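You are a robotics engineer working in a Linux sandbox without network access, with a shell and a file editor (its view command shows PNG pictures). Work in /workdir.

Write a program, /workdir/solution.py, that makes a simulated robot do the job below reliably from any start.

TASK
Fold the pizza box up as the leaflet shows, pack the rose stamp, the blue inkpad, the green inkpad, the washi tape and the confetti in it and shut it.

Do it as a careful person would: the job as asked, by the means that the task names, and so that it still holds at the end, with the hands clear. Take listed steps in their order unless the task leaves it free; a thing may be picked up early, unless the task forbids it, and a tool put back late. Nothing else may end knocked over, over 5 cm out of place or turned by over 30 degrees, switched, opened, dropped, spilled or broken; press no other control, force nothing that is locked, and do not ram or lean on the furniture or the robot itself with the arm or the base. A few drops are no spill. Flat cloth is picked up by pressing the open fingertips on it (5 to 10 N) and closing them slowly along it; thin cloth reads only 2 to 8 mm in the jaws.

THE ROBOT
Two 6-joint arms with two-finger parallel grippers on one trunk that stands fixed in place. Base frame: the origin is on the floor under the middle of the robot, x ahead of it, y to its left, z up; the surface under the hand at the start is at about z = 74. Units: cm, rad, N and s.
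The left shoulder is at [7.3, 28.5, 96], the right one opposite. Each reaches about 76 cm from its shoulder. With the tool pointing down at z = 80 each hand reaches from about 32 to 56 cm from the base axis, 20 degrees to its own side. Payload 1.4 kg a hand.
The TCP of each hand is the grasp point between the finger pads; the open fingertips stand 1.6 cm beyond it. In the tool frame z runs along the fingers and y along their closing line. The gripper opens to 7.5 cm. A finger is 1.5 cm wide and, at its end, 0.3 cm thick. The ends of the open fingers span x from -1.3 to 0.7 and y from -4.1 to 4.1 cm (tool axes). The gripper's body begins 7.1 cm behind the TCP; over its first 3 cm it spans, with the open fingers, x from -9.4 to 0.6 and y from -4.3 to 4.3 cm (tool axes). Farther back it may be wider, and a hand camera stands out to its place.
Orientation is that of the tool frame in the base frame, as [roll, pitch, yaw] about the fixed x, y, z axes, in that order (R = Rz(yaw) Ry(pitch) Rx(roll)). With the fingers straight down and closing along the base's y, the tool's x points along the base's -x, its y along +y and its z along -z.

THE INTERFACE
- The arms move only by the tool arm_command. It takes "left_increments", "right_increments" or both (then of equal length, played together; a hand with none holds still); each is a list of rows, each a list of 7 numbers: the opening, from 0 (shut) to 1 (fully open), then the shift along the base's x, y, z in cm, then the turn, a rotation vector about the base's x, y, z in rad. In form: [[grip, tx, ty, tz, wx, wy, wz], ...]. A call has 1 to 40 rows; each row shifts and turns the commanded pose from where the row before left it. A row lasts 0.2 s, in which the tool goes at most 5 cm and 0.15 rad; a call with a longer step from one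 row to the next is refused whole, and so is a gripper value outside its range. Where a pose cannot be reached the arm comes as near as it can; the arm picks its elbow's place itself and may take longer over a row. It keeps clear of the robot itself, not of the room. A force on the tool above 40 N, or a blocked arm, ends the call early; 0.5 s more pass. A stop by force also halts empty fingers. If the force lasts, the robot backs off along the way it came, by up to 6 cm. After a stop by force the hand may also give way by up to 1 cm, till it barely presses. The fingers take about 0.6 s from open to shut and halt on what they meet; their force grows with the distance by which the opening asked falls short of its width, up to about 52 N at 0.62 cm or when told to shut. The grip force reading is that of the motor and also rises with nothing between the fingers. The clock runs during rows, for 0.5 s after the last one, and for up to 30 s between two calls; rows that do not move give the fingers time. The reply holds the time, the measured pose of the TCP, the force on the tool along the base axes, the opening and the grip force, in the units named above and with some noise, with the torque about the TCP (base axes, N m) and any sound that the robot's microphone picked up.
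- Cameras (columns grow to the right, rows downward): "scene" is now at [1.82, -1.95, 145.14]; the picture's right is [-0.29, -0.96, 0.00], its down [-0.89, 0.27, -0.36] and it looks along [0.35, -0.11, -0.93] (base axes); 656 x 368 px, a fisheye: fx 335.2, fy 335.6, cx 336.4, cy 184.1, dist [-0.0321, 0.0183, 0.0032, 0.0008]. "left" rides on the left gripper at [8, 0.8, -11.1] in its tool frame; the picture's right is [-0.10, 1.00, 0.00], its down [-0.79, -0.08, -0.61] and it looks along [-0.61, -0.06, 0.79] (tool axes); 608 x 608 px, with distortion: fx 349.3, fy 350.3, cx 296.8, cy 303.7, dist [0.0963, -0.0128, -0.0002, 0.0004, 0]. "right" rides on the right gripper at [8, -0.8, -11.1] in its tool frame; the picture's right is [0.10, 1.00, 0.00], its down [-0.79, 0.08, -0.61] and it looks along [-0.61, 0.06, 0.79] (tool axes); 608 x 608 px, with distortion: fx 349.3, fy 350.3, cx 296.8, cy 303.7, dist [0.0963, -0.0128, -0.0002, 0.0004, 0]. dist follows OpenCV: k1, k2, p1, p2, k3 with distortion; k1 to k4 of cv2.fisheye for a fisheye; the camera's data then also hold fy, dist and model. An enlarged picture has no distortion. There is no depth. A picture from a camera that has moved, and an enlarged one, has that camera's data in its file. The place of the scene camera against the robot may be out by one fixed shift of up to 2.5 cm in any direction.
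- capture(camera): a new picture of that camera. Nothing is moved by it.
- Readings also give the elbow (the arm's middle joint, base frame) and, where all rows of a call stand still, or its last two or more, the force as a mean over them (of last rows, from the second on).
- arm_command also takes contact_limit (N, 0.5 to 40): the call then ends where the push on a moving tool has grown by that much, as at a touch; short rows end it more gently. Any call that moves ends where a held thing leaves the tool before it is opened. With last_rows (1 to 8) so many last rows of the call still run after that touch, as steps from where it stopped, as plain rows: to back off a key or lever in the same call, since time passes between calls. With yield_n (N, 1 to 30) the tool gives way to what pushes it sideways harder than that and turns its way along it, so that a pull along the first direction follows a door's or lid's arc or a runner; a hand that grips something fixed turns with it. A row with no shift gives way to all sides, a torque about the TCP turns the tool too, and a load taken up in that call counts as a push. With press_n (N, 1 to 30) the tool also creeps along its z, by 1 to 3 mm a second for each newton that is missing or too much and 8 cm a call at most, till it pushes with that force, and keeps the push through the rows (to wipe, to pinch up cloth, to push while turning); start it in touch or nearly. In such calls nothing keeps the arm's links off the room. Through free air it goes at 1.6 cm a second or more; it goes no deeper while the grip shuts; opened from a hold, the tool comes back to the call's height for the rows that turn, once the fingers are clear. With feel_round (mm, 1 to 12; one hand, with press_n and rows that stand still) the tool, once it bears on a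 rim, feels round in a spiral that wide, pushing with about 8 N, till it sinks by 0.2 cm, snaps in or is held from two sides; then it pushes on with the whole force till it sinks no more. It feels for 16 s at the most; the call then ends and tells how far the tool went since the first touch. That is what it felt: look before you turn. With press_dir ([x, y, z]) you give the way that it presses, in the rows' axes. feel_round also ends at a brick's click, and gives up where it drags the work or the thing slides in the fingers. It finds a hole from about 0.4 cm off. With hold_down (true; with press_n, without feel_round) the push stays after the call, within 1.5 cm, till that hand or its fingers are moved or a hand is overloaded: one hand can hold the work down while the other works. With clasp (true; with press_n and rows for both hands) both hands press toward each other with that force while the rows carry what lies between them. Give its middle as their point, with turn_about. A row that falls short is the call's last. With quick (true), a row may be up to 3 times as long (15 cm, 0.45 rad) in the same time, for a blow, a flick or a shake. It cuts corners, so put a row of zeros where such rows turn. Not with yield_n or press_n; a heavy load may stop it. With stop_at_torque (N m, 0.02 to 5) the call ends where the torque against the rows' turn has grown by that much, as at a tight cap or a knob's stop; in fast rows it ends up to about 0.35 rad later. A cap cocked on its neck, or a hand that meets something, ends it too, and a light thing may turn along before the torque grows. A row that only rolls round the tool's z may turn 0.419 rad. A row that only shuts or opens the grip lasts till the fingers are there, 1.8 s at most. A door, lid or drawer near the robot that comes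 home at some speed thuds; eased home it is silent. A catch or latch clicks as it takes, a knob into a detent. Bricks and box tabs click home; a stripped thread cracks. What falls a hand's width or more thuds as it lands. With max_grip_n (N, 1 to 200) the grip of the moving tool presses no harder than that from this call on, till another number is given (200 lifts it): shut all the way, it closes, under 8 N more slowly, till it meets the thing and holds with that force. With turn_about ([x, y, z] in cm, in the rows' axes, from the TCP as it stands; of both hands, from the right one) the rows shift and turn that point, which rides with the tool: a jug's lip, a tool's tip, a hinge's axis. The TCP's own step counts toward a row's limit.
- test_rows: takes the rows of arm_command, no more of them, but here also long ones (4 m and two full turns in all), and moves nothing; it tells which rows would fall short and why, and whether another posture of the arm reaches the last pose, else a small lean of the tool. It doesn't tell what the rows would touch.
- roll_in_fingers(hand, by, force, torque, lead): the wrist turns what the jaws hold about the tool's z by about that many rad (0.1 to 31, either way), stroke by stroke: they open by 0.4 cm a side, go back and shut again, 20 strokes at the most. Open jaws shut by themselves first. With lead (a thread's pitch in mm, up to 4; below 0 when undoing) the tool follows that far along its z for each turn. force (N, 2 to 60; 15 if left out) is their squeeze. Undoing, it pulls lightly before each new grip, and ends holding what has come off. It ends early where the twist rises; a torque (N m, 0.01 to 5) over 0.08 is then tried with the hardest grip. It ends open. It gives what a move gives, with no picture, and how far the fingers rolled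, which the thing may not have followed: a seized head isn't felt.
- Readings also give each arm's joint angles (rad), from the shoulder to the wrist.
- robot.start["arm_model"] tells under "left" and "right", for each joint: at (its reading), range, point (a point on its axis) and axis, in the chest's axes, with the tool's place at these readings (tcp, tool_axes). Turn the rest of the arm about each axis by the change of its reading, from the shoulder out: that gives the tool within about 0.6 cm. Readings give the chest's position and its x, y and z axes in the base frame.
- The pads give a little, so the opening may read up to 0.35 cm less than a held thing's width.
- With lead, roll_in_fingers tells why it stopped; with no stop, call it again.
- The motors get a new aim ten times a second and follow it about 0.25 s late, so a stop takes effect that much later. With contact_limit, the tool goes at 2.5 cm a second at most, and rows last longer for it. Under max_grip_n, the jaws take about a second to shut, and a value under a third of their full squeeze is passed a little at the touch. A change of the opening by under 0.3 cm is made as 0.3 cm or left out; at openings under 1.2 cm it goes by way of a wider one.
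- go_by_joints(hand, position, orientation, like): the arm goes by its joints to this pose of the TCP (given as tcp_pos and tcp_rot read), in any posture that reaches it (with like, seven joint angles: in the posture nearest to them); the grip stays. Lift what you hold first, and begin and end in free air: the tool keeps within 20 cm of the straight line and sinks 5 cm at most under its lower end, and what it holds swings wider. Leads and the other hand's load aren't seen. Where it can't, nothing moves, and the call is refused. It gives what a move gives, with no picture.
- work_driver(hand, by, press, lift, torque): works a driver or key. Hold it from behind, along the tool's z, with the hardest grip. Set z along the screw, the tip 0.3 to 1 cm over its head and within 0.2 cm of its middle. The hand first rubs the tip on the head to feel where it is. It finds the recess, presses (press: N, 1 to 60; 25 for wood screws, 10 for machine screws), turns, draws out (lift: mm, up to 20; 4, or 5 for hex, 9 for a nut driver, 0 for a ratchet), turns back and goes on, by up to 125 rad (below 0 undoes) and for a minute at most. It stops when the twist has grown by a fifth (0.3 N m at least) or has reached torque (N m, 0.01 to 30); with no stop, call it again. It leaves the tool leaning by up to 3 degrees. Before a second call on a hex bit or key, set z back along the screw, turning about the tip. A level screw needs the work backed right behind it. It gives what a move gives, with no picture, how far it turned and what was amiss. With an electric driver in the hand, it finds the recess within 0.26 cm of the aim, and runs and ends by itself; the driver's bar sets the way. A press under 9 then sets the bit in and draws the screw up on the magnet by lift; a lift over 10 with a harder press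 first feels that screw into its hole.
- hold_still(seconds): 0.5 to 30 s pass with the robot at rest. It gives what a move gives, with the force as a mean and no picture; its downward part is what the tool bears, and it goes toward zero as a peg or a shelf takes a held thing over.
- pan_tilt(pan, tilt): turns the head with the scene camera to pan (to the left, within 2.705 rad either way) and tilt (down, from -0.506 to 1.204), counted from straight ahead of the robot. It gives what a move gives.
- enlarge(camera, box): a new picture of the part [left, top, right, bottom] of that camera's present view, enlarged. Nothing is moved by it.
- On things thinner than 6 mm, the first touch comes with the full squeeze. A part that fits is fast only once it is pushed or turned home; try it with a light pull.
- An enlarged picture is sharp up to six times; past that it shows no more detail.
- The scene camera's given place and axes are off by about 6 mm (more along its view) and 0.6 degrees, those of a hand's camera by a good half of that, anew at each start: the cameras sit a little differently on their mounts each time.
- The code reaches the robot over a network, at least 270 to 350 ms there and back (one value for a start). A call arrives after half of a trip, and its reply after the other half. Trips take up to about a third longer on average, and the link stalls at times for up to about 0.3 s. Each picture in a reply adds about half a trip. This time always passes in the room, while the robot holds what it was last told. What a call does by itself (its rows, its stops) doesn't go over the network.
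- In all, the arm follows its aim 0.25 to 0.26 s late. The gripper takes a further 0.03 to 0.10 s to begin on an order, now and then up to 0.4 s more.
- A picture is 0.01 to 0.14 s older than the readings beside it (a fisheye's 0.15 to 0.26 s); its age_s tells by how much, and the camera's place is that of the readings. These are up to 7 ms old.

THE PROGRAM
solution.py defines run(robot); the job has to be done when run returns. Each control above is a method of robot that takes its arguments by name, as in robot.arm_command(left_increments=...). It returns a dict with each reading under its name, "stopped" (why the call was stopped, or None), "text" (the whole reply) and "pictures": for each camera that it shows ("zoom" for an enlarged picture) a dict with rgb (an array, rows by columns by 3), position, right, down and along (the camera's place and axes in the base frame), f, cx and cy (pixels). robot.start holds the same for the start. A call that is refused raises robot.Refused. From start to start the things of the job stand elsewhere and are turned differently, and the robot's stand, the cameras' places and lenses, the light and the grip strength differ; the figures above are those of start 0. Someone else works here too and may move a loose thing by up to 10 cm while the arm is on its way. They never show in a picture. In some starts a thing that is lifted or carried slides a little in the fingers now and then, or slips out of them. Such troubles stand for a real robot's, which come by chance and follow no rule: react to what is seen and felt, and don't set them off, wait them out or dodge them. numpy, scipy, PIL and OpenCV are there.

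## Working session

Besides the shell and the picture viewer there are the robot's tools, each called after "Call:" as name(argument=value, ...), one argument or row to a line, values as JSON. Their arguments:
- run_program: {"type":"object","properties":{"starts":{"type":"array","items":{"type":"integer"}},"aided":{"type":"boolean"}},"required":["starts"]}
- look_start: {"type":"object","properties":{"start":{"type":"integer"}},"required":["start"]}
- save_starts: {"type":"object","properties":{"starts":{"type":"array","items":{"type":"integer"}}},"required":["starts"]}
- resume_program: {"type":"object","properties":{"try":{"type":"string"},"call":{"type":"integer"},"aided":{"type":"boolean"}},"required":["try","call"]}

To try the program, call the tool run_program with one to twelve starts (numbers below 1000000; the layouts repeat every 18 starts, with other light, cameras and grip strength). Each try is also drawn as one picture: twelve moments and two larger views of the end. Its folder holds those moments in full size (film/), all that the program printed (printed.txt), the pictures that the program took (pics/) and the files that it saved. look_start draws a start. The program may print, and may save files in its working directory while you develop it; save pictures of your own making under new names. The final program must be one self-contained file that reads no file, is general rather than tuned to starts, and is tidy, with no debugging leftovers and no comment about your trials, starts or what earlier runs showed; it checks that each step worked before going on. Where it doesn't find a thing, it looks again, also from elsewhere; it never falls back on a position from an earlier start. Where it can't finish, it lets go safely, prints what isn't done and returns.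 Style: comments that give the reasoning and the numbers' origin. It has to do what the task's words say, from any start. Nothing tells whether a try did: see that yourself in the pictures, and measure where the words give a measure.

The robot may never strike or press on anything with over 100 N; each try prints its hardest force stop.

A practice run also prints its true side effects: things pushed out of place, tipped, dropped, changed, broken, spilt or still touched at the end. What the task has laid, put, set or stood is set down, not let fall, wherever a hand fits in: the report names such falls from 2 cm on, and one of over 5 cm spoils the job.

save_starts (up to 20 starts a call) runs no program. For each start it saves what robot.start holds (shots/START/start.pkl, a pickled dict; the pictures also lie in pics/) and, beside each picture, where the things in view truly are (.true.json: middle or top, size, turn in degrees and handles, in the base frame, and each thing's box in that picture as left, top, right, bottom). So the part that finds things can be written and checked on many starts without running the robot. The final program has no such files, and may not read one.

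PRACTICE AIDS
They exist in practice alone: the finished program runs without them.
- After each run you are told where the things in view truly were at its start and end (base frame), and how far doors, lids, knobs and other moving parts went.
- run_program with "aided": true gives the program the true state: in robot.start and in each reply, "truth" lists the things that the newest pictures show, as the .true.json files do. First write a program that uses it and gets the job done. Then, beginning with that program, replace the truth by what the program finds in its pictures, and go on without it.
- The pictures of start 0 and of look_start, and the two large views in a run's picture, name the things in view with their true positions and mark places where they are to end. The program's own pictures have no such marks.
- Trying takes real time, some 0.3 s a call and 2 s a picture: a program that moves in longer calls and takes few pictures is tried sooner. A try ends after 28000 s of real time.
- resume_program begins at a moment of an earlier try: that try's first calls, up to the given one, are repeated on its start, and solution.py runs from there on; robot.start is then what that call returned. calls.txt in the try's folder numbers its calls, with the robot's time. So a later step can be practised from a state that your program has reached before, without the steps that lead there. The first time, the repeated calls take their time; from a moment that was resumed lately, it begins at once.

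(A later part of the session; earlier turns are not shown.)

View /workdir/w/m.png

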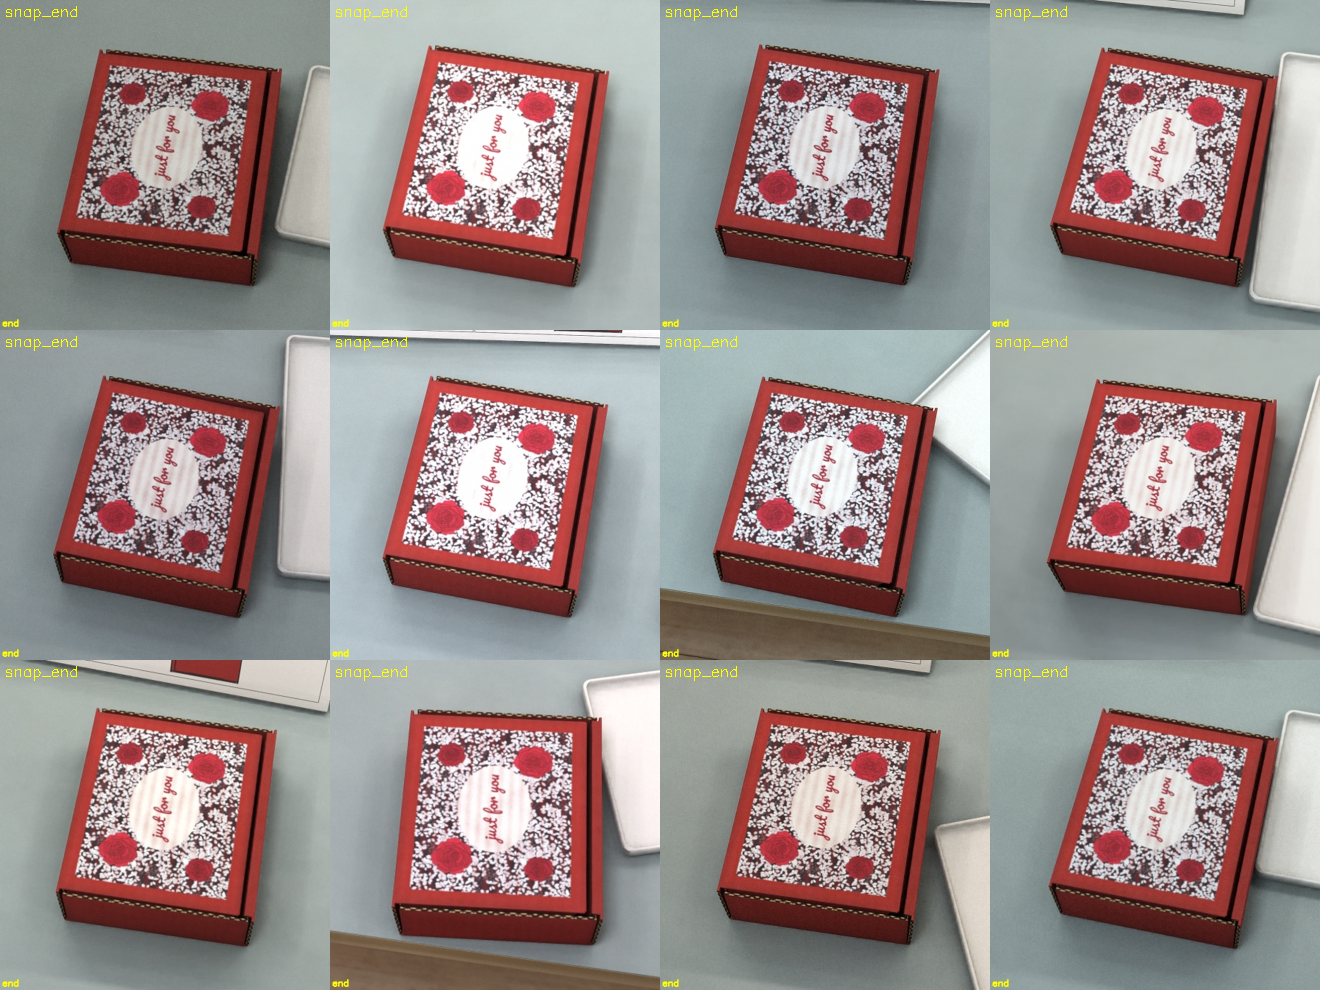

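```bash
cd /workdir && cat mk.sh && wc -l src/*.py solution.py && cat src/a_base.py
```

```text
#!/bin/bash
# mk.sh [dev files...]; without any, the plain program
if [ -n "$1" ]; then cat src/*.py devlib.py "$@" > solution.py
else cat src/*.py | grep -v '^ *self\.note(\|# DEV$' > solution.py; fi
python -c "import ast;ast.parse(open('solution.py').read())"
   180 src/a_base.py
   122 src/b_box.py
   270 src/c_vision.py
   223 src/d_belief.py
   258 src/e_arms.py
   132 src/f_eyes.py
    72 src/g_section.py
   283 src/h_crease.py
   269 src/i_tray.py
   234 src/j_lid.py
   267 src/k_goods.py
    66 src/l_run.py
  2330 solution.py
  4706 total
import math
import re
from collections import namedtuple
from functools import lru_cache

import cv2
import numpy as np
from scipy import ndimage
from scipy.spatial import ConvexHull, cKDTree
from scipy.spatial.transform import Rotation

UP = np.array([0.0, 0.0, 1.0])
HANDS = ("left", "right")
TABLE = 74.0
TRAY_FLOOR, TRAY_RIM, GOODS_TOP = 0.4, 1.2, 2.4  # heights over the table
OPEN = 7.5  # the jaws' full opening
TIP = 1.6  # from the TCP to the fingers' ends


class Trouble(Exception):
    """A step did not go as planned; the caller backs off, looks and tries again."""


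class GiveUp(Exception):
    """A step has used up its tries."""


# ---------------------------------------------------------------- geometry

def unit(v):
    v = np.asarray(v, float)
    return v / np.maximum(np.linalg.norm(v, axis=-1, keepdims=True), 1e-12)


def cross(a, b):
    return np.array([a[1] * b[2] - a[2] * b[1], a[2] * b[0] - a[0] * b[2], a[0] * b[1] - a[1] * b[0]])


def dots(a, b):
    return (a * b).sum(-1)


def sin(degrees):
    return math.sin(math.radians(degrees))


def cos(degrees):
    return math.cos(math.radians(degrees))


def distance(a, b):
    """The least distance between two sets of points."""
    return np.linalg.norm(np.atleast_2d(a)[:, None] - b, axis=2).min()


def turn(vector):
    """Rotation matrix of a rotation vector."""
    return cv2.Rodrigues(np.asarray(vector, float))[0]


def turn_of(matrix):
    """Rotation vector of a rotation matrix."""
    return Rotation.from_matrix(matrix).as_rotvec()


def angle_about(axis, a, b):
    """The angle (rad) about an axis that takes direction a to direction b."""
    return math.atan2(axis @ cross(a, b), a @ b - (axis @ a) * (axis @ b))


def axes(z, x):
    """Tool axes with the fingers along z and the camera side as near to x as can be."""
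    z = unit(z)
    x = unit(np.asarray(x, float) - z * np.dot(x, z))
    return np.column_stack([x, cross(z, x), z])


def corners(xs, ys, zs):
    return np.array([(x, y, z) for x in xs for y in ys for z in zs], float)


def hand_parts(gap):
    """Convex parts of a hand in tool axes, from the fingers' ends: two fingers, housing, wrist, camera.

    The sizes are those of the robot's description; the fingers' taper (2.6 cm thick and 7.5 cm
    deep at their root, straight on the camera's side) is as the hand cameras show it."""
    parts = [np.vstack([corners((-0.7, 0.5), (s * gap / 2, s * (gap / 2 + 0.3)), (0,)),
                        corners((-6.8, 0.7), (s * gap / 2, s * (gap / 2 + 2.6)), (-7.9,))]) for s in (-1, 1)]
    half = max(4.6, gap / 2 + 2.6)
    return parts + [corners((-9.4, 1.0), (-half, half), (-7.9, -12.0)), corners((-8.0, -0.5), (-3.5, 3.5), (-12.0, -23.0)),
                    corners((1.0, 10.5), (-2.2, 2.2), (-11.5, -15.5))]


@lru_cache(maxsize=None)
def hand_faces(gap):
    return [ConvexHull(part).equations for part in hand_parts(gap)]


def clearance(tip, R, gap, points):
    """About how far a hand is from the nearest of these points; negative if one is inside it."""
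    local = (points - tip) @ R
    return min((local @ faces[:, :3].T + faces[:, 3]).max(1).min() for faces in hand_faces(round(gap * 2) / 2))


def hand_points(tip, R, gap):
    """Points on a hand's parts: their corners and the thirds between them."""
    return tip + np.vstack([((2 * part[:, None] + part) / 3).reshape(-1, 3) for part in hand_parts(gap)]) @ R.T


class Chain:
    """Kinematics of one arm, from robot.start["arm_model"], for the point between the fingers' ends."""

    # Link masses (kg) of a light arm of this size; they only shape the sag that Belief learns.
    MASS = np.array([0.15, 1.24, 0.85, 0.46, 0.35, 0.55])

    def __init__(self, start, hand):
        model = start["arm_model"][hand]
        used = [i for i, (low, high) in enumerate(model["range"]) if high > low]
        chest, chest_axes = np.array(start["chest position"], float), np.array(start["chest axes"], float)
        self.at = np.array(model["at"])[used]
        self.low, self.high = np.array(model["range"])[used].T
        self.points = np.array(model["point"])[used] @ chest_axes + chest
        self.dirs = unit(np.array(model["axis"])[used] @ chest_axes)
        u, _, vt = np.linalg.svd((np.array(model["tool_axes"]) @ chest_axes).T)
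        self.tool = u @ vt
        self.tip = np.array(model["tcp"]) @ chest_axes + chest + TIP * self.tool[:, 2]
        p, a = self.points, self.dirs
        self.wrist = p[5] + a[5] * ((p[4] - p[5]) @ a[5])  # where the last two axes meet
        self.upper, self.fore = p[2] - p[1], p[3] - p[2]
        self.bend = angle_about(a[2], self.upper, self.fore)
        self.handed = np.sign(a[4] @ cross(a[3], a[5]))
        self.low[2] = self.at[2] - self.bend + 0.15  # short of the stretched elbow, which is singular

    def forward(self, q):
        """The tip, the tool axes, and each joint's point and axis at the joint angles q."""
        R, t = np.eye(3), np.zeros(3)
        points, dirs = np.empty((6, 3)), np.empty((6, 3))
        for i in range(6):
            points[i], dirs[i] = R @ self.points[i] + t, R @ self.dirs[i]
            step = turn(dirs[i] * (q[i] - self.at[i]))
            R, t = step @ R, step @ (t - points[i]) + points[i]
        return R @ self.tip + t, R @ self.tool, points, dirs

    def inverse(self, tip, R):
        """Joint angles (elbow up) for a pose; they lie beyond the ranges where it can't be reached.

        The wrist lies in the plane of the three pitch joints, which fixes the first joint; the
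        tool's axis then fixes the wrist's joints, and the law of cosines the elbow."""
        p, a = self.points, self.dirs
        change = R @ self.tool.T
        wrist = tip + change @ (self.wrist - self.tip)
        swing = angle_about(a[0], self.wrist - p[0], wrist - p[0])
        back = turn(-swing * a[0])
        wrist, change = p[0] + back @ (wrist - p[0]), back @ change
        roll_axis = change @ a[5]
        pitch = angle_about(a[3], a[4], self.handed * cross(a[3], roll_axis))
        pitched = turn(pitch * a[3])
        yaw = angle_about(a[4], a[5], pitched.T @ roll_axis)
        x = self.tool[:, 0]
        roll = angle_about(a[5], x, turn(-yaw * a[4]) @ pitched.T @ change @ x)
        span = wrist + pitched @ (p[3] - self.wrist) - p[1]
        upper, fore = self.upper @ self.upper, self.fore @ self.fore
        cosine = (span @ span - upper - fore) / (2 * math.sqrt(upper * fore))
        elbow = (math.acos(max(cosine, -1)) if cosine < 1 else 1 - cosine) - self.bend
        shoulder = angle_about(a[1], self.upper + turn(elbow * a[2]) @ self.fore, span)
        q = self.at + [swing, shoulder, elbow, pitch - shoulder - elbow, yaw, roll]
        middle = (self.low + self.high) / 2
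        return middle + (q - middle + math.pi) % (2 * math.pi) - math.pi

    def room(self, q):
        """How far (rad) the nearest joint is from the end of its range; negative beyond it."""
        return float(np.minimum(q - self.low, self.high - q).min())

    def weight(self, q):
        """The torque (N m) of the arm's own weight on each joint."""
        _, R, p, a = self.forward(q)
        middles = np.vstack([p[0], (p[1:5] + p[2:6]) / 2, p[5] + 3 * R[:, 2]])
        return np.array([a[i] @ cross(self.MASS[i:] @ (middles[i:] - p[i]), -0.0981 * UP) for i in range(6)])
```

```bash
cd /workdir && cat src/e_arms.py
```

```text
# ---------------------------------------------------------------- moving the arms

# Where the middle of the fingers' ends is to be, with the force (N) and moment (N cm) to give there.
Pose = namedtuple("Pose", "tip R gap force moment", defaults=(np.zeros(3), np.zeros(3)))
Posture = namedtuple("Posture", "q gap")

# The robot's own platform ends 16 cm ahead, 12 to 15 cm over the table; the arms stand on it.
BODY = np.vstack([corners((8, 12, 16), np.arange(-42, 43, 2), (86, 89)),
                  corners((6, 11), (-35, -30, -25, 25, 30, 35), (92, 96, 100))])
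NOTHING = np.array([[0.0, 0.0, -100.0]])  # a point that is in no hand's way


def raised(pose, height):
    """The same pose, higher up and with no push."""
    return Pose(pose.tip + height * UP, pose.R, pose.gap)


def other(hand):
    return HANDS[1 - HANDS.index(hand)]


def first_good(options, rating, enough):
    """The first option that rates well enough, or else the first that rates about as well as any."""
    tried = []
    for option in options:
        tried.append((rating(option), option))
        if tried[-1][0] > enough:
            break
    best = max(rate for rate, _ in tried)
    LAST_EASE[0] = best  # DEV
    return next(option for rate, option in tried if rate >= best - 0.025)


class Arms:
    """Moves the hands to true poses. The joints are springs, so a push is asked for by aiming past it."""

    STIFFNESS = np.array([80.0, 80.0, 80.0, 10.0, 10.0, 10.0])  # N m a rad, from pressing on the table
    FRICTION = np.array([2.3, 6.0, 3.5, 4.0, 4.0, 4.5]) * 1e-3  # rad that each joint trails its aim

    def __init__(self, robot):
        self.robot = robot
        self.chains = {hand: Chain(robot.start, hand) for hand in HANDS}
        self.belief = Belief(self.chains)
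        self.clutter = np.empty((0, 3))  # points on the leaflet, the tray and all else on the table
        self.heard = ""
        self.carrying = False
        self.astray = set()  # hands whose commanded pose the robot has set anew
        self.shy = 0.0  # cm more to keep from the robot itself, once it has cut a move short
        self.posture = {}
        self.read(robot.start)
        self.gap = {hand: min(OPEN, self.posture[hand].gap) for hand in HANDS}
        self.bias = {hand: np.zeros(6) for hand in HANDS}
        self.aim, self.sent, self.slip = {}, {}, {}
        self.start_over(HANDS)

    def read(self, reply):
        self.reply = reply
        for hand in HANDS:
            R = Rotation.from_euler("xyz", reply[hand + "_tcp_rot"]).as_matrix()
            q = self.chains[hand].inverse(np.array(reply[hand + "_tcp_pos"]) + TIP * R[:, 2], R)
            self.posture[hand] = Posture(q, reply[hand + "_finger_gap"])
        self.heard += "".join(line for line in reply["text"].splitlines() if line.startswith("heard"))

    def start_over(self, hands):
        """At the start and where a move is cut short, the commanded pose is about the measured one."""
        self.astray.update(hands)
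        for hand in hands:
            self.aim[hand] = self.sent[hand] = self.posture[hand].q
            self.slip[hand] = np.zeros(6)

    def catch_up(self, hand):
        """Rows count from the commanded pose, which can't be read; after a stop under load it may be
        centimetres from the one reckoned here. But in free air the hand trails it by its usual lag only."""
        q = self.posture[hand].q
        if hand in self.astray or np.abs(self.sent[hand] - q).max() > 0.03:
            self.astray.discard(hand)
            self.aim[hand], self.sent[hand] = q, q + self.slip[hand] * self.FRICTION + self.bias[hand]

    def pose(self, hand):
        tip, R, _, _ = self.belief.arm(hand, self.posture[hand].q)
        return Pose(tip, R, self.gap[hand])

    def trim(self, hand):
        """With the hand at rest in free air, take out part of its lag; the rest is friction, which comes and goes."""
        self.note("lag", hand, 1000 * (self.sent[hand] - self.posture[hand].q), 1000 * self.bias[hand], hand in self.astray)
        self.catch_up(hand)
        self.bias[hand] = self.bias[hand] + 0.3 * (self.aim[hand] - self.posture[hand].q)

    def joints(self, hand, pose):
        """The joint angles to aim at for a true pose and push."""
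        chain = self.chains[hand]
        true = chain.inverse(pose.tip, pose.R)
        q = true - self.belief.joint_error(hand, true - self.belief.joint_error(hand, true))
        _, _, points, dirs = chain.forward(true)
        torque = (np.cross(dirs, pose.tip - points) @ pose.force + dirs @ pose.moment) / 100
        return q + torque * (1 / self.STIFFNESS + Belief.SAG)

    def ease(self, hand, poses, avoid=NOTHING):
        """How comfortably the hand takes all these poses: the least room (rad) in a joint's range,
        with 10 cm of space round the hand counting as one rad."""
        chain, least = self.chains[hand], np.inf
        for pose in poses:
            # The robot keeps the pose that is aimed at clear of itself, and takes the camera and
            # the forearm for about 6 cm in radius.
            q = self.joints(hand, pose)
            tip, R, joints, _ = chain.forward(q)
            own = min(clearance(tip, R, pose.gap, BODY) - 1, distance(tip + R @ (9, 0, -13.5), BODY) - 6,
                      distance(np.linspace(joints[2], joints[3], 8), avoid) - 6)
            near = self.clutter[np.abs(self.clutter - pose.tip).max(1) < 20]
            bulk = pose.tip + np.vstack(hand_parts(pose.gap)[2:]) @ pose.R.T
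            space = min(own - self.shy, clearance(*pose[:3], np.vstack([near, avoid])), bulk[:, 2].min() - TABLE)
            least = min(least, chain.room(q), space / 10)
            if least < -0.3:
                break
        return least

    def choose(self, hand, options, poses_for, avoid=NOTHING, enough=0.1):
        """The first option whose poses the hand takes with ease."""
        return first_good(options, lambda option: self.ease(hand, poses_for(option), avoid), enough)

    def between(self, hand, q0, q1, step):
        """Postures from q0 to q1 that keep a row to this many cm and under the 0.15 rad allowed."""
        count = 1
        while True:
            qs = q0 + (q1 - q0) * np.linspace(0, 1, count + 1)[:, None]
            poses = [self.chains[hand].forward(q)[:2] for q in qs]
            worst = max(max(np.linalg.norm(b[0] - a[0]) / step, np.linalg.norm(turn_of(b[1] @ a[1].T)) / 0.125)
                        for a, b in zip(poses, poses[1:]))
            if worst <= 1:
                return qs[1:]
            count = max(count + 1, int(count * worst))

    def nearest(self, hand, pose):
        """The joint angles to aim at for a pose. Where the shoulder, elbow or wrist would pass
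        its range, the hand leans about its tip, which so keeps its place."""
        chain, q = self.chains[hand], self.joints(hand, pose)
        low, high, axis = chain.low + 0.03, chain.high - 0.03, chain.forward(q)[3][1]
        for lean in sorted(np.arange(-25, 26) * 0.02, key=abs):
            leaned = self.joints(hand, pose._replace(R=turn(lean * axis) @ pose.R))
            if ((low <= leaned) & (leaned <= high))[1:4].all():
                return np.clip(leaned, low, high)
        return np.clip(q, low, high)

    def track(self, hand, poses, step, beyond=0.25):
        """Postures, one a row, through these poses, which may lie so many rad beyond a joint's range."""
        track = [Posture(self.aim[hand], self.gap[hand])]
        for pose in poses:
            if self.chains[hand].room(self.joints(hand, pose)) < -beyond:
                raise Trouble(f"the {hand} hand can't reach {np.round(pose.tip, 1)}")
            qs = self.between(hand, track[-1].q, self.nearest(hand, pose), step)
            track += map(Posture, qs, np.linspace(track[-1].gap, pose.gap, len(qs) + 1)[1:])
        return track[1:]

    def row(self, hand, posture):
        """The row that takes a hand on to a posture. Each joint is aimed ahead by its friction."""
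        chain = self.chains[hand]
        self.slip[hand] = np.clip(self.slip[hand] + (posture.q - self.aim[hand]) / 0.005, -1, 1)
        q = np.clip(posture.q + self.slip[hand] * self.FRICTION + self.bias[hand], chain.low + 0.01, chain.high - 0.01)
        tip0, R0, _, _ = chain.forward(self.sent[hand])
        while True:
            tip, R, _, _ = chain.forward(q)
            shift, spin = tip - tip0 - TIP * (R[:, 2] - R0[:, 2]), turn_of(R @ R0.T)
            if np.linalg.norm(shift) < 4.95 and np.linalg.norm(spin) < 0.149:
                break
            q = q + 0.1 * (self.sent[hand] - q)  # too long after a new trim or a stop; the next row catches up
        self.aim[hand], self.sent[hand], self.gap[hand] = posture.q, q, posture.gap
        return [float(x) for x in (np.clip(posture.gap / OPEN, 0, 1), *shift, *spin)]

    def play(self, tracks, hold=0, squeeze=None):
        """Run one track a hand, then stand for some rows.

        Card that slides along both pads makes the robot stop as if it had lost a load. Unless
        a hand does carry something, both go on from there."""
        count, done = max(map(len, tracks.values())) + hold, 0
        options = {} if squeeze is None else {"max_grip_n": squeeze}
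        while done < count:
            batch = range(done, min(done + 40, count))
            rows = {hand + "_increments": [self.row(hand, track[min(i, len(track) - 1)]) for i in batch]
                    for hand, track in tracks.items()}
            try:
                self.read(self.robot.arm_command(**rows, **options))
            except self.robot.Refused as refusal:
                self.start_over(tracks)
                raise Trouble(str(refusal))
            done, stop = batch.stop, self.reply["stopped"]
            if stop:
                tracks = {hand: tracks.get(hand, [Posture(self.aim[hand], self.gap[hand])]) for hand in HANDS}
                self.start_over(HANDS)
                slid = re.search(r"row (\d+).*held thing left", stop)
                if self.carrying or not slid:
                    raise Trouble(stop)
                done, count = batch.start + int(slid[1]) - 1, count + 1
            elif "out of reach" in self.reply["text"]:
                self.start_over(tracks)
                self.shy = min(self.shy + 1, 3)
                raise Trouble("a pose is out of reach")

    def move(self, hand, *poses, step=4.0, hold=0, squeeze=None, beyond=0.25):
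        self.play({hand: self.track(hand, poses, step, beyond)}, hold, squeeze)

    def grip(self, hand, gap, squeeze, hold=4):
        """Work the jaws alone; they take about a second under a set squeeze."""
        self.play({hand: [Posture(self.aim[hand], gap)]}, hold, squeeze)
        return self.posture[hand].gap

    def route(self, hand, goal, things):
        """A track to a pose that keeps clear of these points, the table, the body and the other hand.

        It is the straight one in the joints if that will do, else one that rises or draws back
        first and comes down or in at the end. Nearness at either end can't be helped."""
        self.catch_up(hand)
        here = self.pose(hand)
        partner = self.pose(other(hand))
        points = np.vstack([things, BODY, hand_points(*partner[:3])])

        def space(tip, R, gap):
            return min(clearance(tip, R, gap, points), hand_points(tip, R, gap)[:, 2].min() - TABLE)

        def ways(pose):
            return [[]] + [[Pose(pose.tip + length * way, pose.R, pose.gap)] for length in (4, 8, 13)
                           for way in (UP, -pose.R[:, 2])]

        ends = [(pose.tip, space(*pose[:3])) for pose in (here, goal)]
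        vias = [a + b for a in ways(here) for b in ways(goal)]
        vias.sort(key=lambda via: sum(np.linalg.norm(b.tip - a.tip) for a, b in zip([here] + via, via + [goal])))
        home = self.lookout(hand, here.gap)
        vias += [a + [home] + b for a in ways(here)[3:] for b in ways(goal)[3:]]
        best = -np.inf, None
        for via in vias:
            if via and self.ease(hand, via) < 0:
                continue
            track = self.track(hand, via + [goal], 4.2)
            margin = np.inf
            for q, gap in track:
                tip, R, _, _ = self.belief.arm(hand, q)
                wanted = min(2.0, *(near - 0.3 + 0.15 * np.linalg.norm(tip - end) for end, near in ends))
                margin = min(margin, space(tip, R, gap) - wanted)
                if margin < best[0]:
                    break
            best = max(best, (margin, track), key=lambda pair: pair[0])
            if margin >= 0:
                break
        if best[0] < -0.5: self.note("ROUTE", hand, best[0], [near for _, near in ends])  # DEV
        return best[1]

    @staticmethod
    def lookout(hand, gap):
        """A pose high up in front of the arm, from which everything else can be reached."""
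        s = 1 if hand == "left" else -1
        return Pose(np.array([34.0, 26.0 * s, 99.0]), axes((0.35, 0, -1), (-1, 0, 0)), gap)

    @staticmethod
    def parking(hand):
        """A pose out to the side, where the arm hides nothing of the work from the head's camera."""
        s = 1 if hand == "left" else -1
        return Pose(np.array([24.0, 50.0 * s, 98.0]), axes((0.15, 0.15 * s, -1), (-0.7, -0.7 * s, 0)), OPEN)
```

```bash
cd /workdir && cat src/l_run.py src/j_lid.py
```

```text
# ---------------------------------------------------------------- the job

class Job(Packer):
    """The steps in the leaflet's order. Each does what is still missing, so it can be begun anew."""

    def find_blank(self):
        self.survey(swing=180)
        self.get_bearings()
        self.survey()

    def fold_sides(self):
        for name in self.sides_by_reach(self.belief.place[0]):
            self.crease(name, 78)

    def fold_ears(self):
        for name in ("earBL", "earBR", "earFL", "earFR"):
            self.fold_ear(name)

    def shut(self):
        """Shut the lid; where that fails, see first that the goods still lie as they should."""
        for _ in range(5):
            try:
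                self.shut_lid()
            except Trouble as trouble:
                self.recover(trouble)
            if self.is_shut():
                return
            if self.belief.angle("back") < 75:
                self.pack()
                self.settle(*self.NEAR_GOODS)
        raise GiveUp("the lid doesn't stay shut")

    def see_through(self, step):
        self.shy = 0.0
        for tries in range(4):
            try:
                if tries:
                    self.survey()
                return step()
            except (Trouble, self.robot.Refused) as trouble:
                self.recover(trouble)
        raise GiveUp("the trouble keeps coming back")

    def retire(self):
        self.let_go()
        try:
            self.park(*HANDS)
        except Trouble as trouble:
            print(f"while taking the hands away: {trouble}")


def run(robot):
    job = Job(robot)
    steps = {"finding the box": job.find_blank, "the side walls": job.fold_sides, "the ears": job.fold_ears,
             "the front wall": job.fold_front, "the wings, flap and back wall": job.fold_back,
             "packing": job.pack, "shutting the lid": job.shut}
    for count, step in enumerate(steps.values()):
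        try:
            job.see_through(step)
        except GiveUp as reason:
            job.retire()
            print(f"{reason}; not done: {', '.join(list(steps)[count:])}")
            return
    print("the box is folded, packed and shut")
# ---------------------------------------------------------------- the lid

def on_lid(wall, lid, far, off=0.0):
    """In the back's section: a point this far along the lid, with the back wall and the lid at these angles."""
    return along_panels((5.14, wall), (far, lid), off=off)


def on_flap(wall, lid, flap, far, off=0.0):
    return along_panels((5.14, wall), (13.2, lid), (far, flap), off=off)


class Closer(Folder):
    """Raises the back wall and shuts the lid."""

    NEAR_GOODS = (38.5, 6)  # the right hand reaches all over the box's bottom only up to y = 12

    # Back wall, lid and the hand's tilt, up and half way down again. The flap is folded upright at
    # first; then the hand lags behind it, which keeps it clear of the other one.
    LID_WAY = ((2, 0, 5), (12, 3, 8), (28, 5, 14), (45, 6, 20), (65, 6, 25), (85, 6, 28), (65, 6, 20), (45, 6, 10))

    def raise_back(self):
        """Carry the lid up by its flap till the back wall stands; let go, it sinks back half way.

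        The lid is kept taut, or its own crease would fold instead; and the tray would rather tip
        up than let the crease break, so the right hand pins its bottom."""
        def carry(lean, wall, lid, tilt, far=2.8, gap=0.0):
            point = on_flap(wall, lid, 90 + tilt - wall - lid, far) + gap / 2 * face(90 + tilt)
            pull = 0 if gap else 1.5
            return Section(self.belief.place, "back", -1, lean).jaws(tilt, gap, inner=point, on_inner=pull * ray(wall + lid))

        def strokes(cut, depth):
            return [carry(cut.lean, *stage) for stage in self.LID_WAY[:6]]

        pinned = self.pin("right", [(0, 0), (0, 2), (-2, 0)], (-90, -110), 15, swept([carry(30, *self.LID_WAY[5])]))
        styles = [(-1, lean, 0.0, tilt) for tilt in (-25, -15) for lean in (20, 30, 10, 38)]
        cut, depth, _ = self.take_edge("flap", strokes, styles, swept([pinned]))
        self.note("raise", LAST_EASE[0])
        for name, angle in (("back", 35), ("lid", 8), ("flap", 48)):
            self.belief.expect(name, angle, 15)
        self.move("left", *[carry(cut.lean, *stage, cut.width - depth) for stage in self.LID_WAY[:6]], step=2, hold=1)
        self.note("lid up", np.array(self.reply["left_contact_force"]))
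        self.move("left", *[carry(cut.lean, *stage, cut.width - depth) for stage in self.LID_WAY[6:]], step=2)
        self.move("left", carry(cut.lean, *self.LID_WAY[-1], 3, 4.5), hold=2)
        self.move("left", carry(cut.lean, *self.LID_WAY[-1], 8, 4.5))
        self.belief.loosen(0.5, 2)
        self.park("left")
        self.take_off("right", pinned)

    def fold_back(self):
        """Raise the back wall. The flap and the wings are creased first, while the table still backs
        the lid; the flap before the wings, for the hand that lifts it would flatten them."""
        for tries in range(6):
            if self.belief.angle("back") > 20:
                return
            self.crease("flap", 15 if tries else 18)
            for name in ("wingL", "wingR"):
                self.crease(name, 83 if tries else 87, 163)
            self.settle(*self.NEAR_GOODS)
            if self.belief.angle("flap") > 14:
                self.attempt(self.raise_back)
        raise GiveUp("the back wall doesn't come up")

    def hold_front(self):
        """The right hand, lying low, sets one finger on the front wall and the other against it.

        A push on the upright lid would tip the box about its front edge. Only an inward push
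        on that wall's top resists it, and the downward one keeps the box from sliding off."""
        def pose(cut, finger, push=(0, 0)):
            return cut.jaws(-62, 1.7, inner=np.array(finger), on_inner=push)

        top = np.array([0.45, 5.33])
        cut, = self.approach("right", "front", lambda cut: [pose(cut, top)], [(1, lean) for lean in (0, 12, -12, 24)], 3)
        self.move("right", pose(cut, top + (-0.5, 0.9)), pose(cut, top + (0.1, 0.6)), step=1)
        self.move("right", pose(cut, top, (0, -5)), step=0.4, hold=2)
        finger = cut.fingers(self.pose("right"), 1.7)[0]
        self.note("held", finger, self.reply["right_contact_force"])
        if np.abs(finger - top).max() > 0.9:
            raise Trouble("the finger missed the front wall's top")
        self.move("right", pose(cut, finger, (4, -12)), step=0.4, hold=2)
        self.note("held", cut.fingers(self.pose("right"), 1.7)[0], self.reply["right_contact_force"])
        return cut, [pose(cut, finger + off) for off in ((0, 0), (-1, 0.8), (-5, 2))]

    def behind_lid(self, wall, lid, stand_off=0.3):
        """The upper finger is at the lid's outside. Under a low lid there is room only for the shut,
        nearly level jaws; as it rises they open. They push at its far end, which takes least force,
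        till it leans over the box."""
        tilt, lean, gap, far = (np.interp(wall + lid, (20, 35, 50, 70, 110, 125), values) for values in (
            (-84, -76, -66, -59, -52, -50), (42, 33, 24, 17, 15, 15), (0, 0, 2, WIDE, WIDE, WIDE),
            (12, 11.8, 11.5, 11.2, 10.3, 6.0)))
        return Section(self.belief.place, "back", -1, lean).jaws(tilt, gap, inner=on_lid(wall, lid, far, -stand_off))

    def behind_wall(self, wall, stand_off=0.3):
        """The shut fingers are at the back wall's outside, just under the lid."""
        return Section(self.belief.place, "back", -1, 15).jaws(-58, 0, inner=along_panels((4.2, wall), off=-stand_off))

    def on_top(self, lid, force=1.5, behind=0.0, backing=0.0):
        """The upper finger presses on the lid, and the lower one backs the back wall with some force. That
        one comes down at some distance behind the wall, or it would land on the hinge."""
        return Section(self.belief.place, "back", -1, 15).span(
            on_lid(90, lid, 6.4 - 1.2 * behind, -0.3), (-0.04 - behind, 3.9),
            on_inner=force * face(90 + min(lid, 90)), on_outer=(backing, 0))

    def swing_lid(self):
        """While the right hand holds the box, the left one pushes the lid up from behind, and over
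        till it bears down on the box and so holds that by itself."""
        front, way_out = self.hold_front()
        holding = self.pose("right").tip
        wall, lid = self.belief.angle("back"), self.belief.angle("lid")
        if lid < 22 or wall < 40:
            ready = self.behind_lid(wall, lid, 1.5)
            way = [self.behind_lid(max(w, wall), max(a, lid)) for w, a in ((35, 0), (47, 3), (64, 6), (80, 10), (90, 20), (90, 35))]
        else:  # pushed on, a lid that has been folded before would put its wings down on the ears
            ready = self.behind_wall(wall, 1.5)
            way = [self.behind_wall(max(w, wall)) for w in (60, 75, 88)]
            way += [Section(self.belief.place, "back", -1, 15).jaws(-60, gap, outer=(-0.7, 5.3)) for gap in (0, WIDE)]
        way += [self.on_top(50, 1, 1.1), self.on_top(57, 1, 0.8), self.on_top(61)]
        self.travel("left", ready._replace(tip=ready.tip - 5 * ready.R[:, 2]))
        self.move("left", ready, step=2)
        for count, pose in enumerate(way):
            self.move("left", pose, step=1.7)
            self.note("swing", Section(self.belief.place, "back").fingers(self.pose("left"), self.gap["left"]), self.reply["left_contact_force"])
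            if np.linalg.norm(self.pose("right").tip - holding) > 0.8:
                self.move("left", *way[count::-1], ready, step=1.7)
                self.move("right", *way_out, step=2)
                raise Trouble("the box gives way under the hand that holds it")
        self.move("right", *way_out, step=2)

    def at_front(self, x, z, push=0.0):
        """The right hand's shut fingers, at this point of the front's section."""
        return Section(self.belief.place, "front").jaws(-48, 0, inner=np.array([x, z]), on_inner=(push, 0))

    AJAR, TUCKED = {"lid": 60, "flap": 48}, {"lid": 85, "flap": 92}

    def hold_ajar(self, lag, *states):
        """Bring the lid to 60 degrees, as the right hand sees it; beyond 69 the flap's edge no longer
        passes over the front wall. Gives the degrees by which the lid trails the soft left arm.

        The lower finger is brought up against the wall, lest the box slide once it has been seen."""
        belief = self.belief
        for _ in range(4):
            self.play({"left": self.track("left", [self.on_top(60 + lag, backing=2)], 1),
                       "right": self.track("right", [self.at_front(-5.5, 13.5)], 3)}, hold=2)
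            self.trim("right")
            belief.expect("back", 89, 2)
            belief.loosen(0.3, 1)
            if not self.in_any_of(states, lambda: self.see("right", 0.38)):  # the edges inside lie in the dark
                raise Trouble("the right hand doesn't see the lid")
            short = 60 - belief.angle("lid")
            self.note("watch", lag, [self.belief.angle(n) for n in ("back", "lid", "flap")], self.belief.place, Section(belief.place, "back").fingers(self.pose("left"), self.gap["left"]))
            if short < -15:  # it stays down by itself, so the flap is in
                break
            lag = np.clip(lag + short, -8, 25)
            if abs(short) < 3:
                break
        return lag

    def bend_flap(self, lag, more):
        """Bend the flap in with the right hand while the left one backs the box. To clear the front
        wall takes 95 degrees; it is bent only some 10 farther, or it would lose its spring."""
        wall, lid, flap = (self.belief.angle(name) for name in ("back", "lid", "flap"))

        def guide(lid, flap, push, stand_off=0.35):
            x, z = on_flap(wall, lid, flap, 3.2, -stand_off)
            return self.at_front(14.12 - x, z, push)

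        self.move("right", guide(lid, flap - 8, 0, 3), guide(lid, flap, 0, 1.2), guide(lid, 62, 0.4), step=1.5)
        self.play({"left": self.track("left", [self.on_top(59 + lag, backing=2.2)], 0.3),
                   "right": self.track("right", [guide(lid + 2, 85, 1.4), guide(64, 103, 2, 0.35 - more)], 0.7)}, hold=1)
        self.note("guide", Section(self.belief.place, "front").fingers(self.pose("right"), 0)[0])

    def lower_lid(self, lag, more):
        """Lower the lid while the right hand keeps the flap's edge behind the front wall."""
        for lid, x, z, push in ((64, 1.7, 7.5, 2.2), (69, 1.6, 6.9, 2.2), (76, 1.4, 6.4, 2.2), (82, 0.65, 6.2, 1)):
            self.play({"left": self.track("left", [self.on_top(lid + lag, backing=push)], 0.5),
                       "right": self.track("right", [self.at_front(x + more, z, push)], 0.5)}, hold=1)
            self.note("tuck", lid, Section(self.belief.place, "front").fingers(self.pose("right"), 0)[0], Section(self.belief.place, "back").fingers(self.pose("left"), self.gap["left"]))
        self.move("right", self.at_front(-2, 6.5), self.at_front(-7, 9), step=2)

    def flap_sticks_out(self):
        """Whether card hides from the head the table just ahead of the front wall, as a flap that missed would."""
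        points = np.array([in_box(self.belief.place, u, -8.2) for u in np.arange(-2, 6, 0.5)])
        view = self.close_up(self.belief.shape().points())
        self.belief.camera(view, "scene", self.posture)
        x, y = np.clip(view.project(points), 0, view.size - 1).astype(int).T
        self.note("red", np.median(redness(view.rgb[y, x].astype(float))))
        return np.median(redness(view.rgb[y, x].astype(float))) > 0.3

    def press_lid(self):
        """Press the lid down till it is level with the walls. False if it stays 1.4 cm or more
        higher under the finger, as it does with the flap's edge caught on the front wall."""
        for force in (0.5, 2, 3.5, 5, 7):
            self.move("left", self.on_top(88, force), step=0.5, hold=2)
            high = Section(self.belief.place, "back").fingers(self.pose("left"), self.gap["left"])[0][1] - 5.3
            self.note("pressed", force, high)
            if high < 0.25 or (force > 1 and high > 1.4):
                break
        return high < 1.4

    def shut_lid(self):
        """The flap must not be creased to a right angle, for only its spring against the inner wall
        keeps the lid down. It would land on the front wall, so it is tucked in on the way."""
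        lid = self.belief.angle("back") + self.belief.angle("lid") - 90
        self.belief.loosen(0.7, 2)
        if lid < 66:
            self.swing_lid()
            states = [self.AJAR]
        else:
            self.hover("left", lambda: raised(self.on_top(lid, 0, 1), 6))
            self.move("left", self.on_top(lid, 0, 1), self.on_top(lid), step=1)
            self.travel("right", self.at_front(-7, 9))
            states = [self.AJAR, self.TUCKED]
        lag = 0.0
        for more in (0.1, 0.35, 0.6, 0.6):  # cm by which the finger pushes the flap farther each time
            lag, states = self.hold_ajar(lag, *states), [self.AJAR, self.TUCKED]
            if self.belief.angle("lid") < 75:
                self.bend_flap(lag, more)
                self.lower_lid(lag, more)
                if self.flap_sticks_out():
                    continue
            if self.press_lid():
                break
        down, plane = self.on_top(90, 0), Section(self.belief.place, "back").plane
        self.move("left", *[down._replace(tip=down.tip + way @ plane) for way in np.array([(-0.7, 2), (-0.7, 6), (-6, 12)])], step=2)

    # Back wall, lid and flap: shut, and as they spring back from one stage or another of the shutting.
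    LID_STATES = ((88, 92, 92), (87, 75, 92), (50, 47, 55), (50, 25, 43), (45, 3, 43), (28, 0, 43))

    def is_shut(self):
        """Look at the box, whose lid may have come to rest in any way."""
        self.inspect(*[dict(zip(("back", "lid", "flap"), state)) for state in self.LID_STATES])
        self.note("lid is", self.belief.angles[4:7])
        return self.belief.angle("back") + self.belief.angle("lid") > 174 and not self.flap_sticks_out()
```

```bash
cd /workdir && cat sm.sh; ./sm.sh runs/096_start* | grep -v " lag \|=====\|scene False" | cut -c1-200 | head -150
```

```text
#!/bin/bash
# summary of troubles in a run folder
for d in "$@"; do echo "## $d"; grep -E "=====|trying again|STOP|ROUTE|not done|folded, packed|Error|while letting|lid is|False" $d/log.txt | sed 's/ | .*\(\[[^]]*\]\) z/ \1 z/' | cut -c1-${W:-170}; done
## runs/096_start26
  STOP in move:994 < land:1301 < pin:1566 < turn_ear:1591 rows 2 tip [34.66 8.73 75.2] z [0.55 0.4 -0.73] F [-0.6, 0.7, 0.7] q [0.94 0.68 2.21 -0.53 1.8 1.83] call 197 []
trying again: stopped in row 3 (right hand): the arm was blocked; the commanded pose is now the measured one
1299/561 lid is [86.89 92.25 92] [40 10.9 1] z74.1
the box is folded, packed and shut
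## runs/096_start3
  STOP in move:994 < lift:1396 < crease:1502 < fold_sides:2325 rows 12 tip [48.25 14.98 75.9] z [0.53 -0.03 -0.85] F [1.6, -0.1, -0.1] q [0.31 0.57 2.21 -0.13 1.71 1.82] 
trying again: stopped in row 8 (left hand): the force on the tool passed its limit at 40 N (the readings are from after the stop); the commanded pose is now the measured 
  STOP in move:994 < nip:1481 < crease:1506 < fold_sides:2325 rows 6 tip [42.23 15.41 75.84] z [0.54 -0.03 -0.84] F [0.1, 0.1, -1.0] q [0.36 0.45 2.47 -0.27 1.74 1.86] ca
trying again: stopped in row 7 (left hand): the arm was blocked (hand on something outside); the commanded pose is now the measured one
  STOP in travel:1071 < hover:1284 < put_down:2271 < pack:2307 rows 10 tip [44.97 -5.86 82.56] z [0.06 0.19 -0.98] F [4.6, 2.6, 1.1] q [0.58 0.79 1.25 0.96 1.47 -0.69] ca
trying again: stopped in row 6 (right hand): the held thing left the tool; the commanded pose is now the measured one
  STOP in move:994 < put_down:2276 < pack:2307 < see_through:2351 rows 6 tip [38.52 10.03 74.43] z [0 0.2 -0.98] F [1.1, 0.8, -0.6] q [0.91 1.19 0.83 0.99 1.48 -0.65] cal
trying again: stopped in row 7 (right hand): the held thing left the tool; the commanded pose is now the measured one
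1256/580 lid is [86.3 93.21 92] [37.4 5.3 -2] z74.1
the box is folded, packed and shut
## runs/096_start36
1264/570 lid is [86.59 94.52 92] [37.8 4.9 -1] z74.1
the box is folded, packed and shut
## runs/096_start40
  STOP in move:994 < take_edge:1426 < bend:1451 < crease:1504 rows 8 tip [27.28 34.47 75.03] z [0.33 0.01 -0.94] F [-0.1, -2.0, 2.0] q [0.04 0.04 2.94 -0.2 1.55 -1.57] ca
trying again: stopped in row 8 (left hand): the force on the tool passed its limit at 40 N (the readings are from after the stop); the commanded pose is now the measured 
  STOP in move:994 < take_edge:1426 < bend:1451 < crease:1504 rows 8 tip [26.51 34.43 74.73] z [0.33 0.02 -0.94] F [-0.1, 0.2, 0.0] q [0.06 0.04 2.97 -0.23 1.57 -1.56] ca
trying again: stopped in row 8 (left hand): the force on the tool passed its limit at 40 N (the readings are from after the stop); the commanded pose is now the measured 
1375/617 lid is [94.16 86.88 72.44] [37.7 6.5 -3] z74.1
the box is folded, packed and shut
## runs/096_start41
  STOP in travel:1071 < hover:1284 < turn_ear:1592 < fold_ear:1619 rows 20 tip [32.13 6.82 84.05] z [0 0 -1] F [0.7, -0.8, 0.8] q [0.84 0.5 1.68 0.9 1.57 -0.81] call 199 
trying again: a pose is out of reach
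  STOP in travel:1071 < hover:1284 < turn_ear:1592 < fold_ear:1619 rows 20 tip [32.23 6.92 83.98] z [0 -0 -1] F [0.0, 0.2, 0.4] q [0.84 0.5 1.69 0.9 1.57 -0.8] call 213 [
trying again: a pose is out of reach
trying again: the green inkpad is no longer where it was
1372/606 lid is [86.57 95.72 92] [38.9 4.3 -4] z74.1
the box is folded, packed and shut
## runs/096_start42
  STOP in move:994 < lift:1396 < crease:1502 < fold_sides:2325 rows 12 tip [48.03 14.33 76.07] z [0.56 -0.03 -0.83] F [1.6, -1.1, -0.4] q [0.31 0.57 2.24 -0.2 1.71 1.8] c
trying again: stopped in row 8 (left hand): the force on the tool passed its limit at 40 N (the readings are from after the stop); the commanded pose is now the measured 
  STOP in move:994 < nip:1481 < crease:1506 < fold_sides:2325 rows 6 tip [42.14 15.11 75.87] z [0.54 -0.04 -0.84] F [0.8, -0.2, -0.4] q [0.34 0.44 2.47 -0.28 1.71 1.83] c
trying again: stopped in row 7 (left hand): the force on the tool passed its limit at 40 N (the readings are from after the stop); the commanded pose is now the measured 
  STOP in move:994 < lift:1396 < crease:1502 < fold_back:1864 rows 10 tip [37.75 41.74 76.2] z [-0.04 0.64 -0.77] F [-2.7, 1.6, 1.2] q [-0.02 0.74 1.88 0.62 2.26 0] call 
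trying again: stopped in row 10 (left hand): the force on the tool passed its limit at 40 N (the readings are from after the stop); the commanded pose is now the measured
  STOP in move:994 < take_edge:1426 < bend:1451 < crease:1504 rows 8 tip [27.86 34.45 74.81] z [0.33 0 -0.94] F [-1.3, 0.1, 2.2] q [-0.02 0.08 2.92 -0.15 1.56 -1.58] call
trying again: stopped in row 8 (left hand): the force on the tool passed its limit at 40 N (the readings are from after the stop); the commanded pose is now the measured 
1303/583 lid is [86.65 92.93 92] [37.5 5.2 -2] z74.1
the box is folded, packed and shut
## runs/096_start43
  STOP in move:994 < lift:1396 < crease:1502 < fold_sides:2325 rows 10 tip [36.21 17.22 76.18] z [-0.62 -0.06 -0.78] F [-5.4, 2.8, 1.7] q [0.39 1.15 1.08 1.51 1.27 -1.15]
trying again: stopped in row 8 (left hand): the force on the tool passed its limit at 40 N (the readings are from after the stop); the commanded pose is now the measured 
trying again: the green inkpad is no longer where it was
trying again: the jaws missed the green inkpad
trying again: the confetti has come down on something
1602/686 lid is [86.66 91.52 92] [38 3.3 -4] z74.1
the box is folded, packed and shut
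## runs/096_start46
1213/561 lid is [94.14 85.33 73.96] [37.9 14.7 0] z74.1
the box is folded, packed and shut
## runs/096_start47
1241/565 lid is [87.33 93.77 92] [37.9 4.8 -1] z74.1
the box is folded, packed and shut
## runs/096_start49
  STOP in move:994 < lift:1396 < crease:1502 < fold_sides:2325 rows 12 tip [50.4 17.52 75.77] z [0.43 -0.04 -0.9] F [-0.1, -0.3, -0.5] q [0.18 0.63 2.01 0.05 1.57 1.73] c
trying again: stopped in row 6 (left hand): the force on the tool passed its limit at 40 N (the readings are from after the stop); the commanded pose is now the measured 
1423/614 lid is [86.91 92.56 92] [38.2 5.1 5] z74.1
the box is folded, packed and shut
## runs/096_start51
1248/563 lid is [86.68 92.52 92] [37.5 7.9 0] z74.1
the box is folded, packed and shut
## runs/096_start9
  STOP in move:994 < release:1442 < bend:1457 < crease:1504 rows 2 tip [48.35 24.35 79.62] z [-0.31 -0.2 -0.93] F [-0.1, -0.5, -1.8] q [-0.02 1.1 0.9 1.38 1.4 1.52] call 
trying again: a pose is out of reach
  STOP in move:994 < let_go:1523 < recover:1530 < crease:1510 rows 4 tip [47.56 24.18 80.24] z [-0.32 -0.2 -0.93] F [-10.1, -0.6, -0.8] q [-0.01 1.07 0.94 1.39 1.4 1.53] 
while letting go: a pose is out of reach
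  STOP in move:994 < let_go:1523 < recover:1530 < crease:1510 rows 2 tip [47.43 24.25 81.13] z [-0.31 -0.2 -0.93] F [-1.2, 0.7, -2.7] q [-0.02 1.04 0.95 1.39 1.4 1.53] ca
while letting go: a pose is out of reach
trying again: the jaws missed the card
  STOP in move:994 < release:1442 < bend:1457 < crease:1504 rows 2 tip [50.31 35.3 79.77] z [-0.25 0.2 -0.95] F [5.5, -0.4, -0.8] q [0.09 1.12 0.82 1.36 1.77 -1.52] call 
trying again: a pose is out of reach
  STOP in move:994 < let_go:1523 < recover:1530 < crease:1510 rows 4 tip [49.2 35.37 81.26] z [-0.27 0.2 -0.94] F [0.5, 0.7, -1.5] q [0.1 1.07 0.88 1.38 1.77 -1.52] call 
while letting go: a pose is out of reach
  STOP in move:994 < let_go:1523 < recover:1530 < crease:1510 rows 2 tip [49.19 35.41 81.28] z [-0.27 0.2 -0.94] F [-0.7, 0.4, -2.1] q [0.09 1.07 0.88 1.38 1.77 -1.52] ca
while letting go: a pose is out of reach
  STOP in move:994 < land:1301 < pin:1566 < raise_back:1843 rows 3 tip [36.09 12.29 74.92] z [-0 0.58 -0.82] F [0.2, -0.1, -0.6] q [0.85 0.78 1.82 0.07 1.18 -2.02] call 5
trying again: stopped in row 4 (right hand): the arm was blocked (hand on something outside); the commanded pose is now the measured one
1700/748 lid is [94.36 85.17 73.95] [38.8 8.5 -3] z74.1
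the box is folded, packed and shut
```

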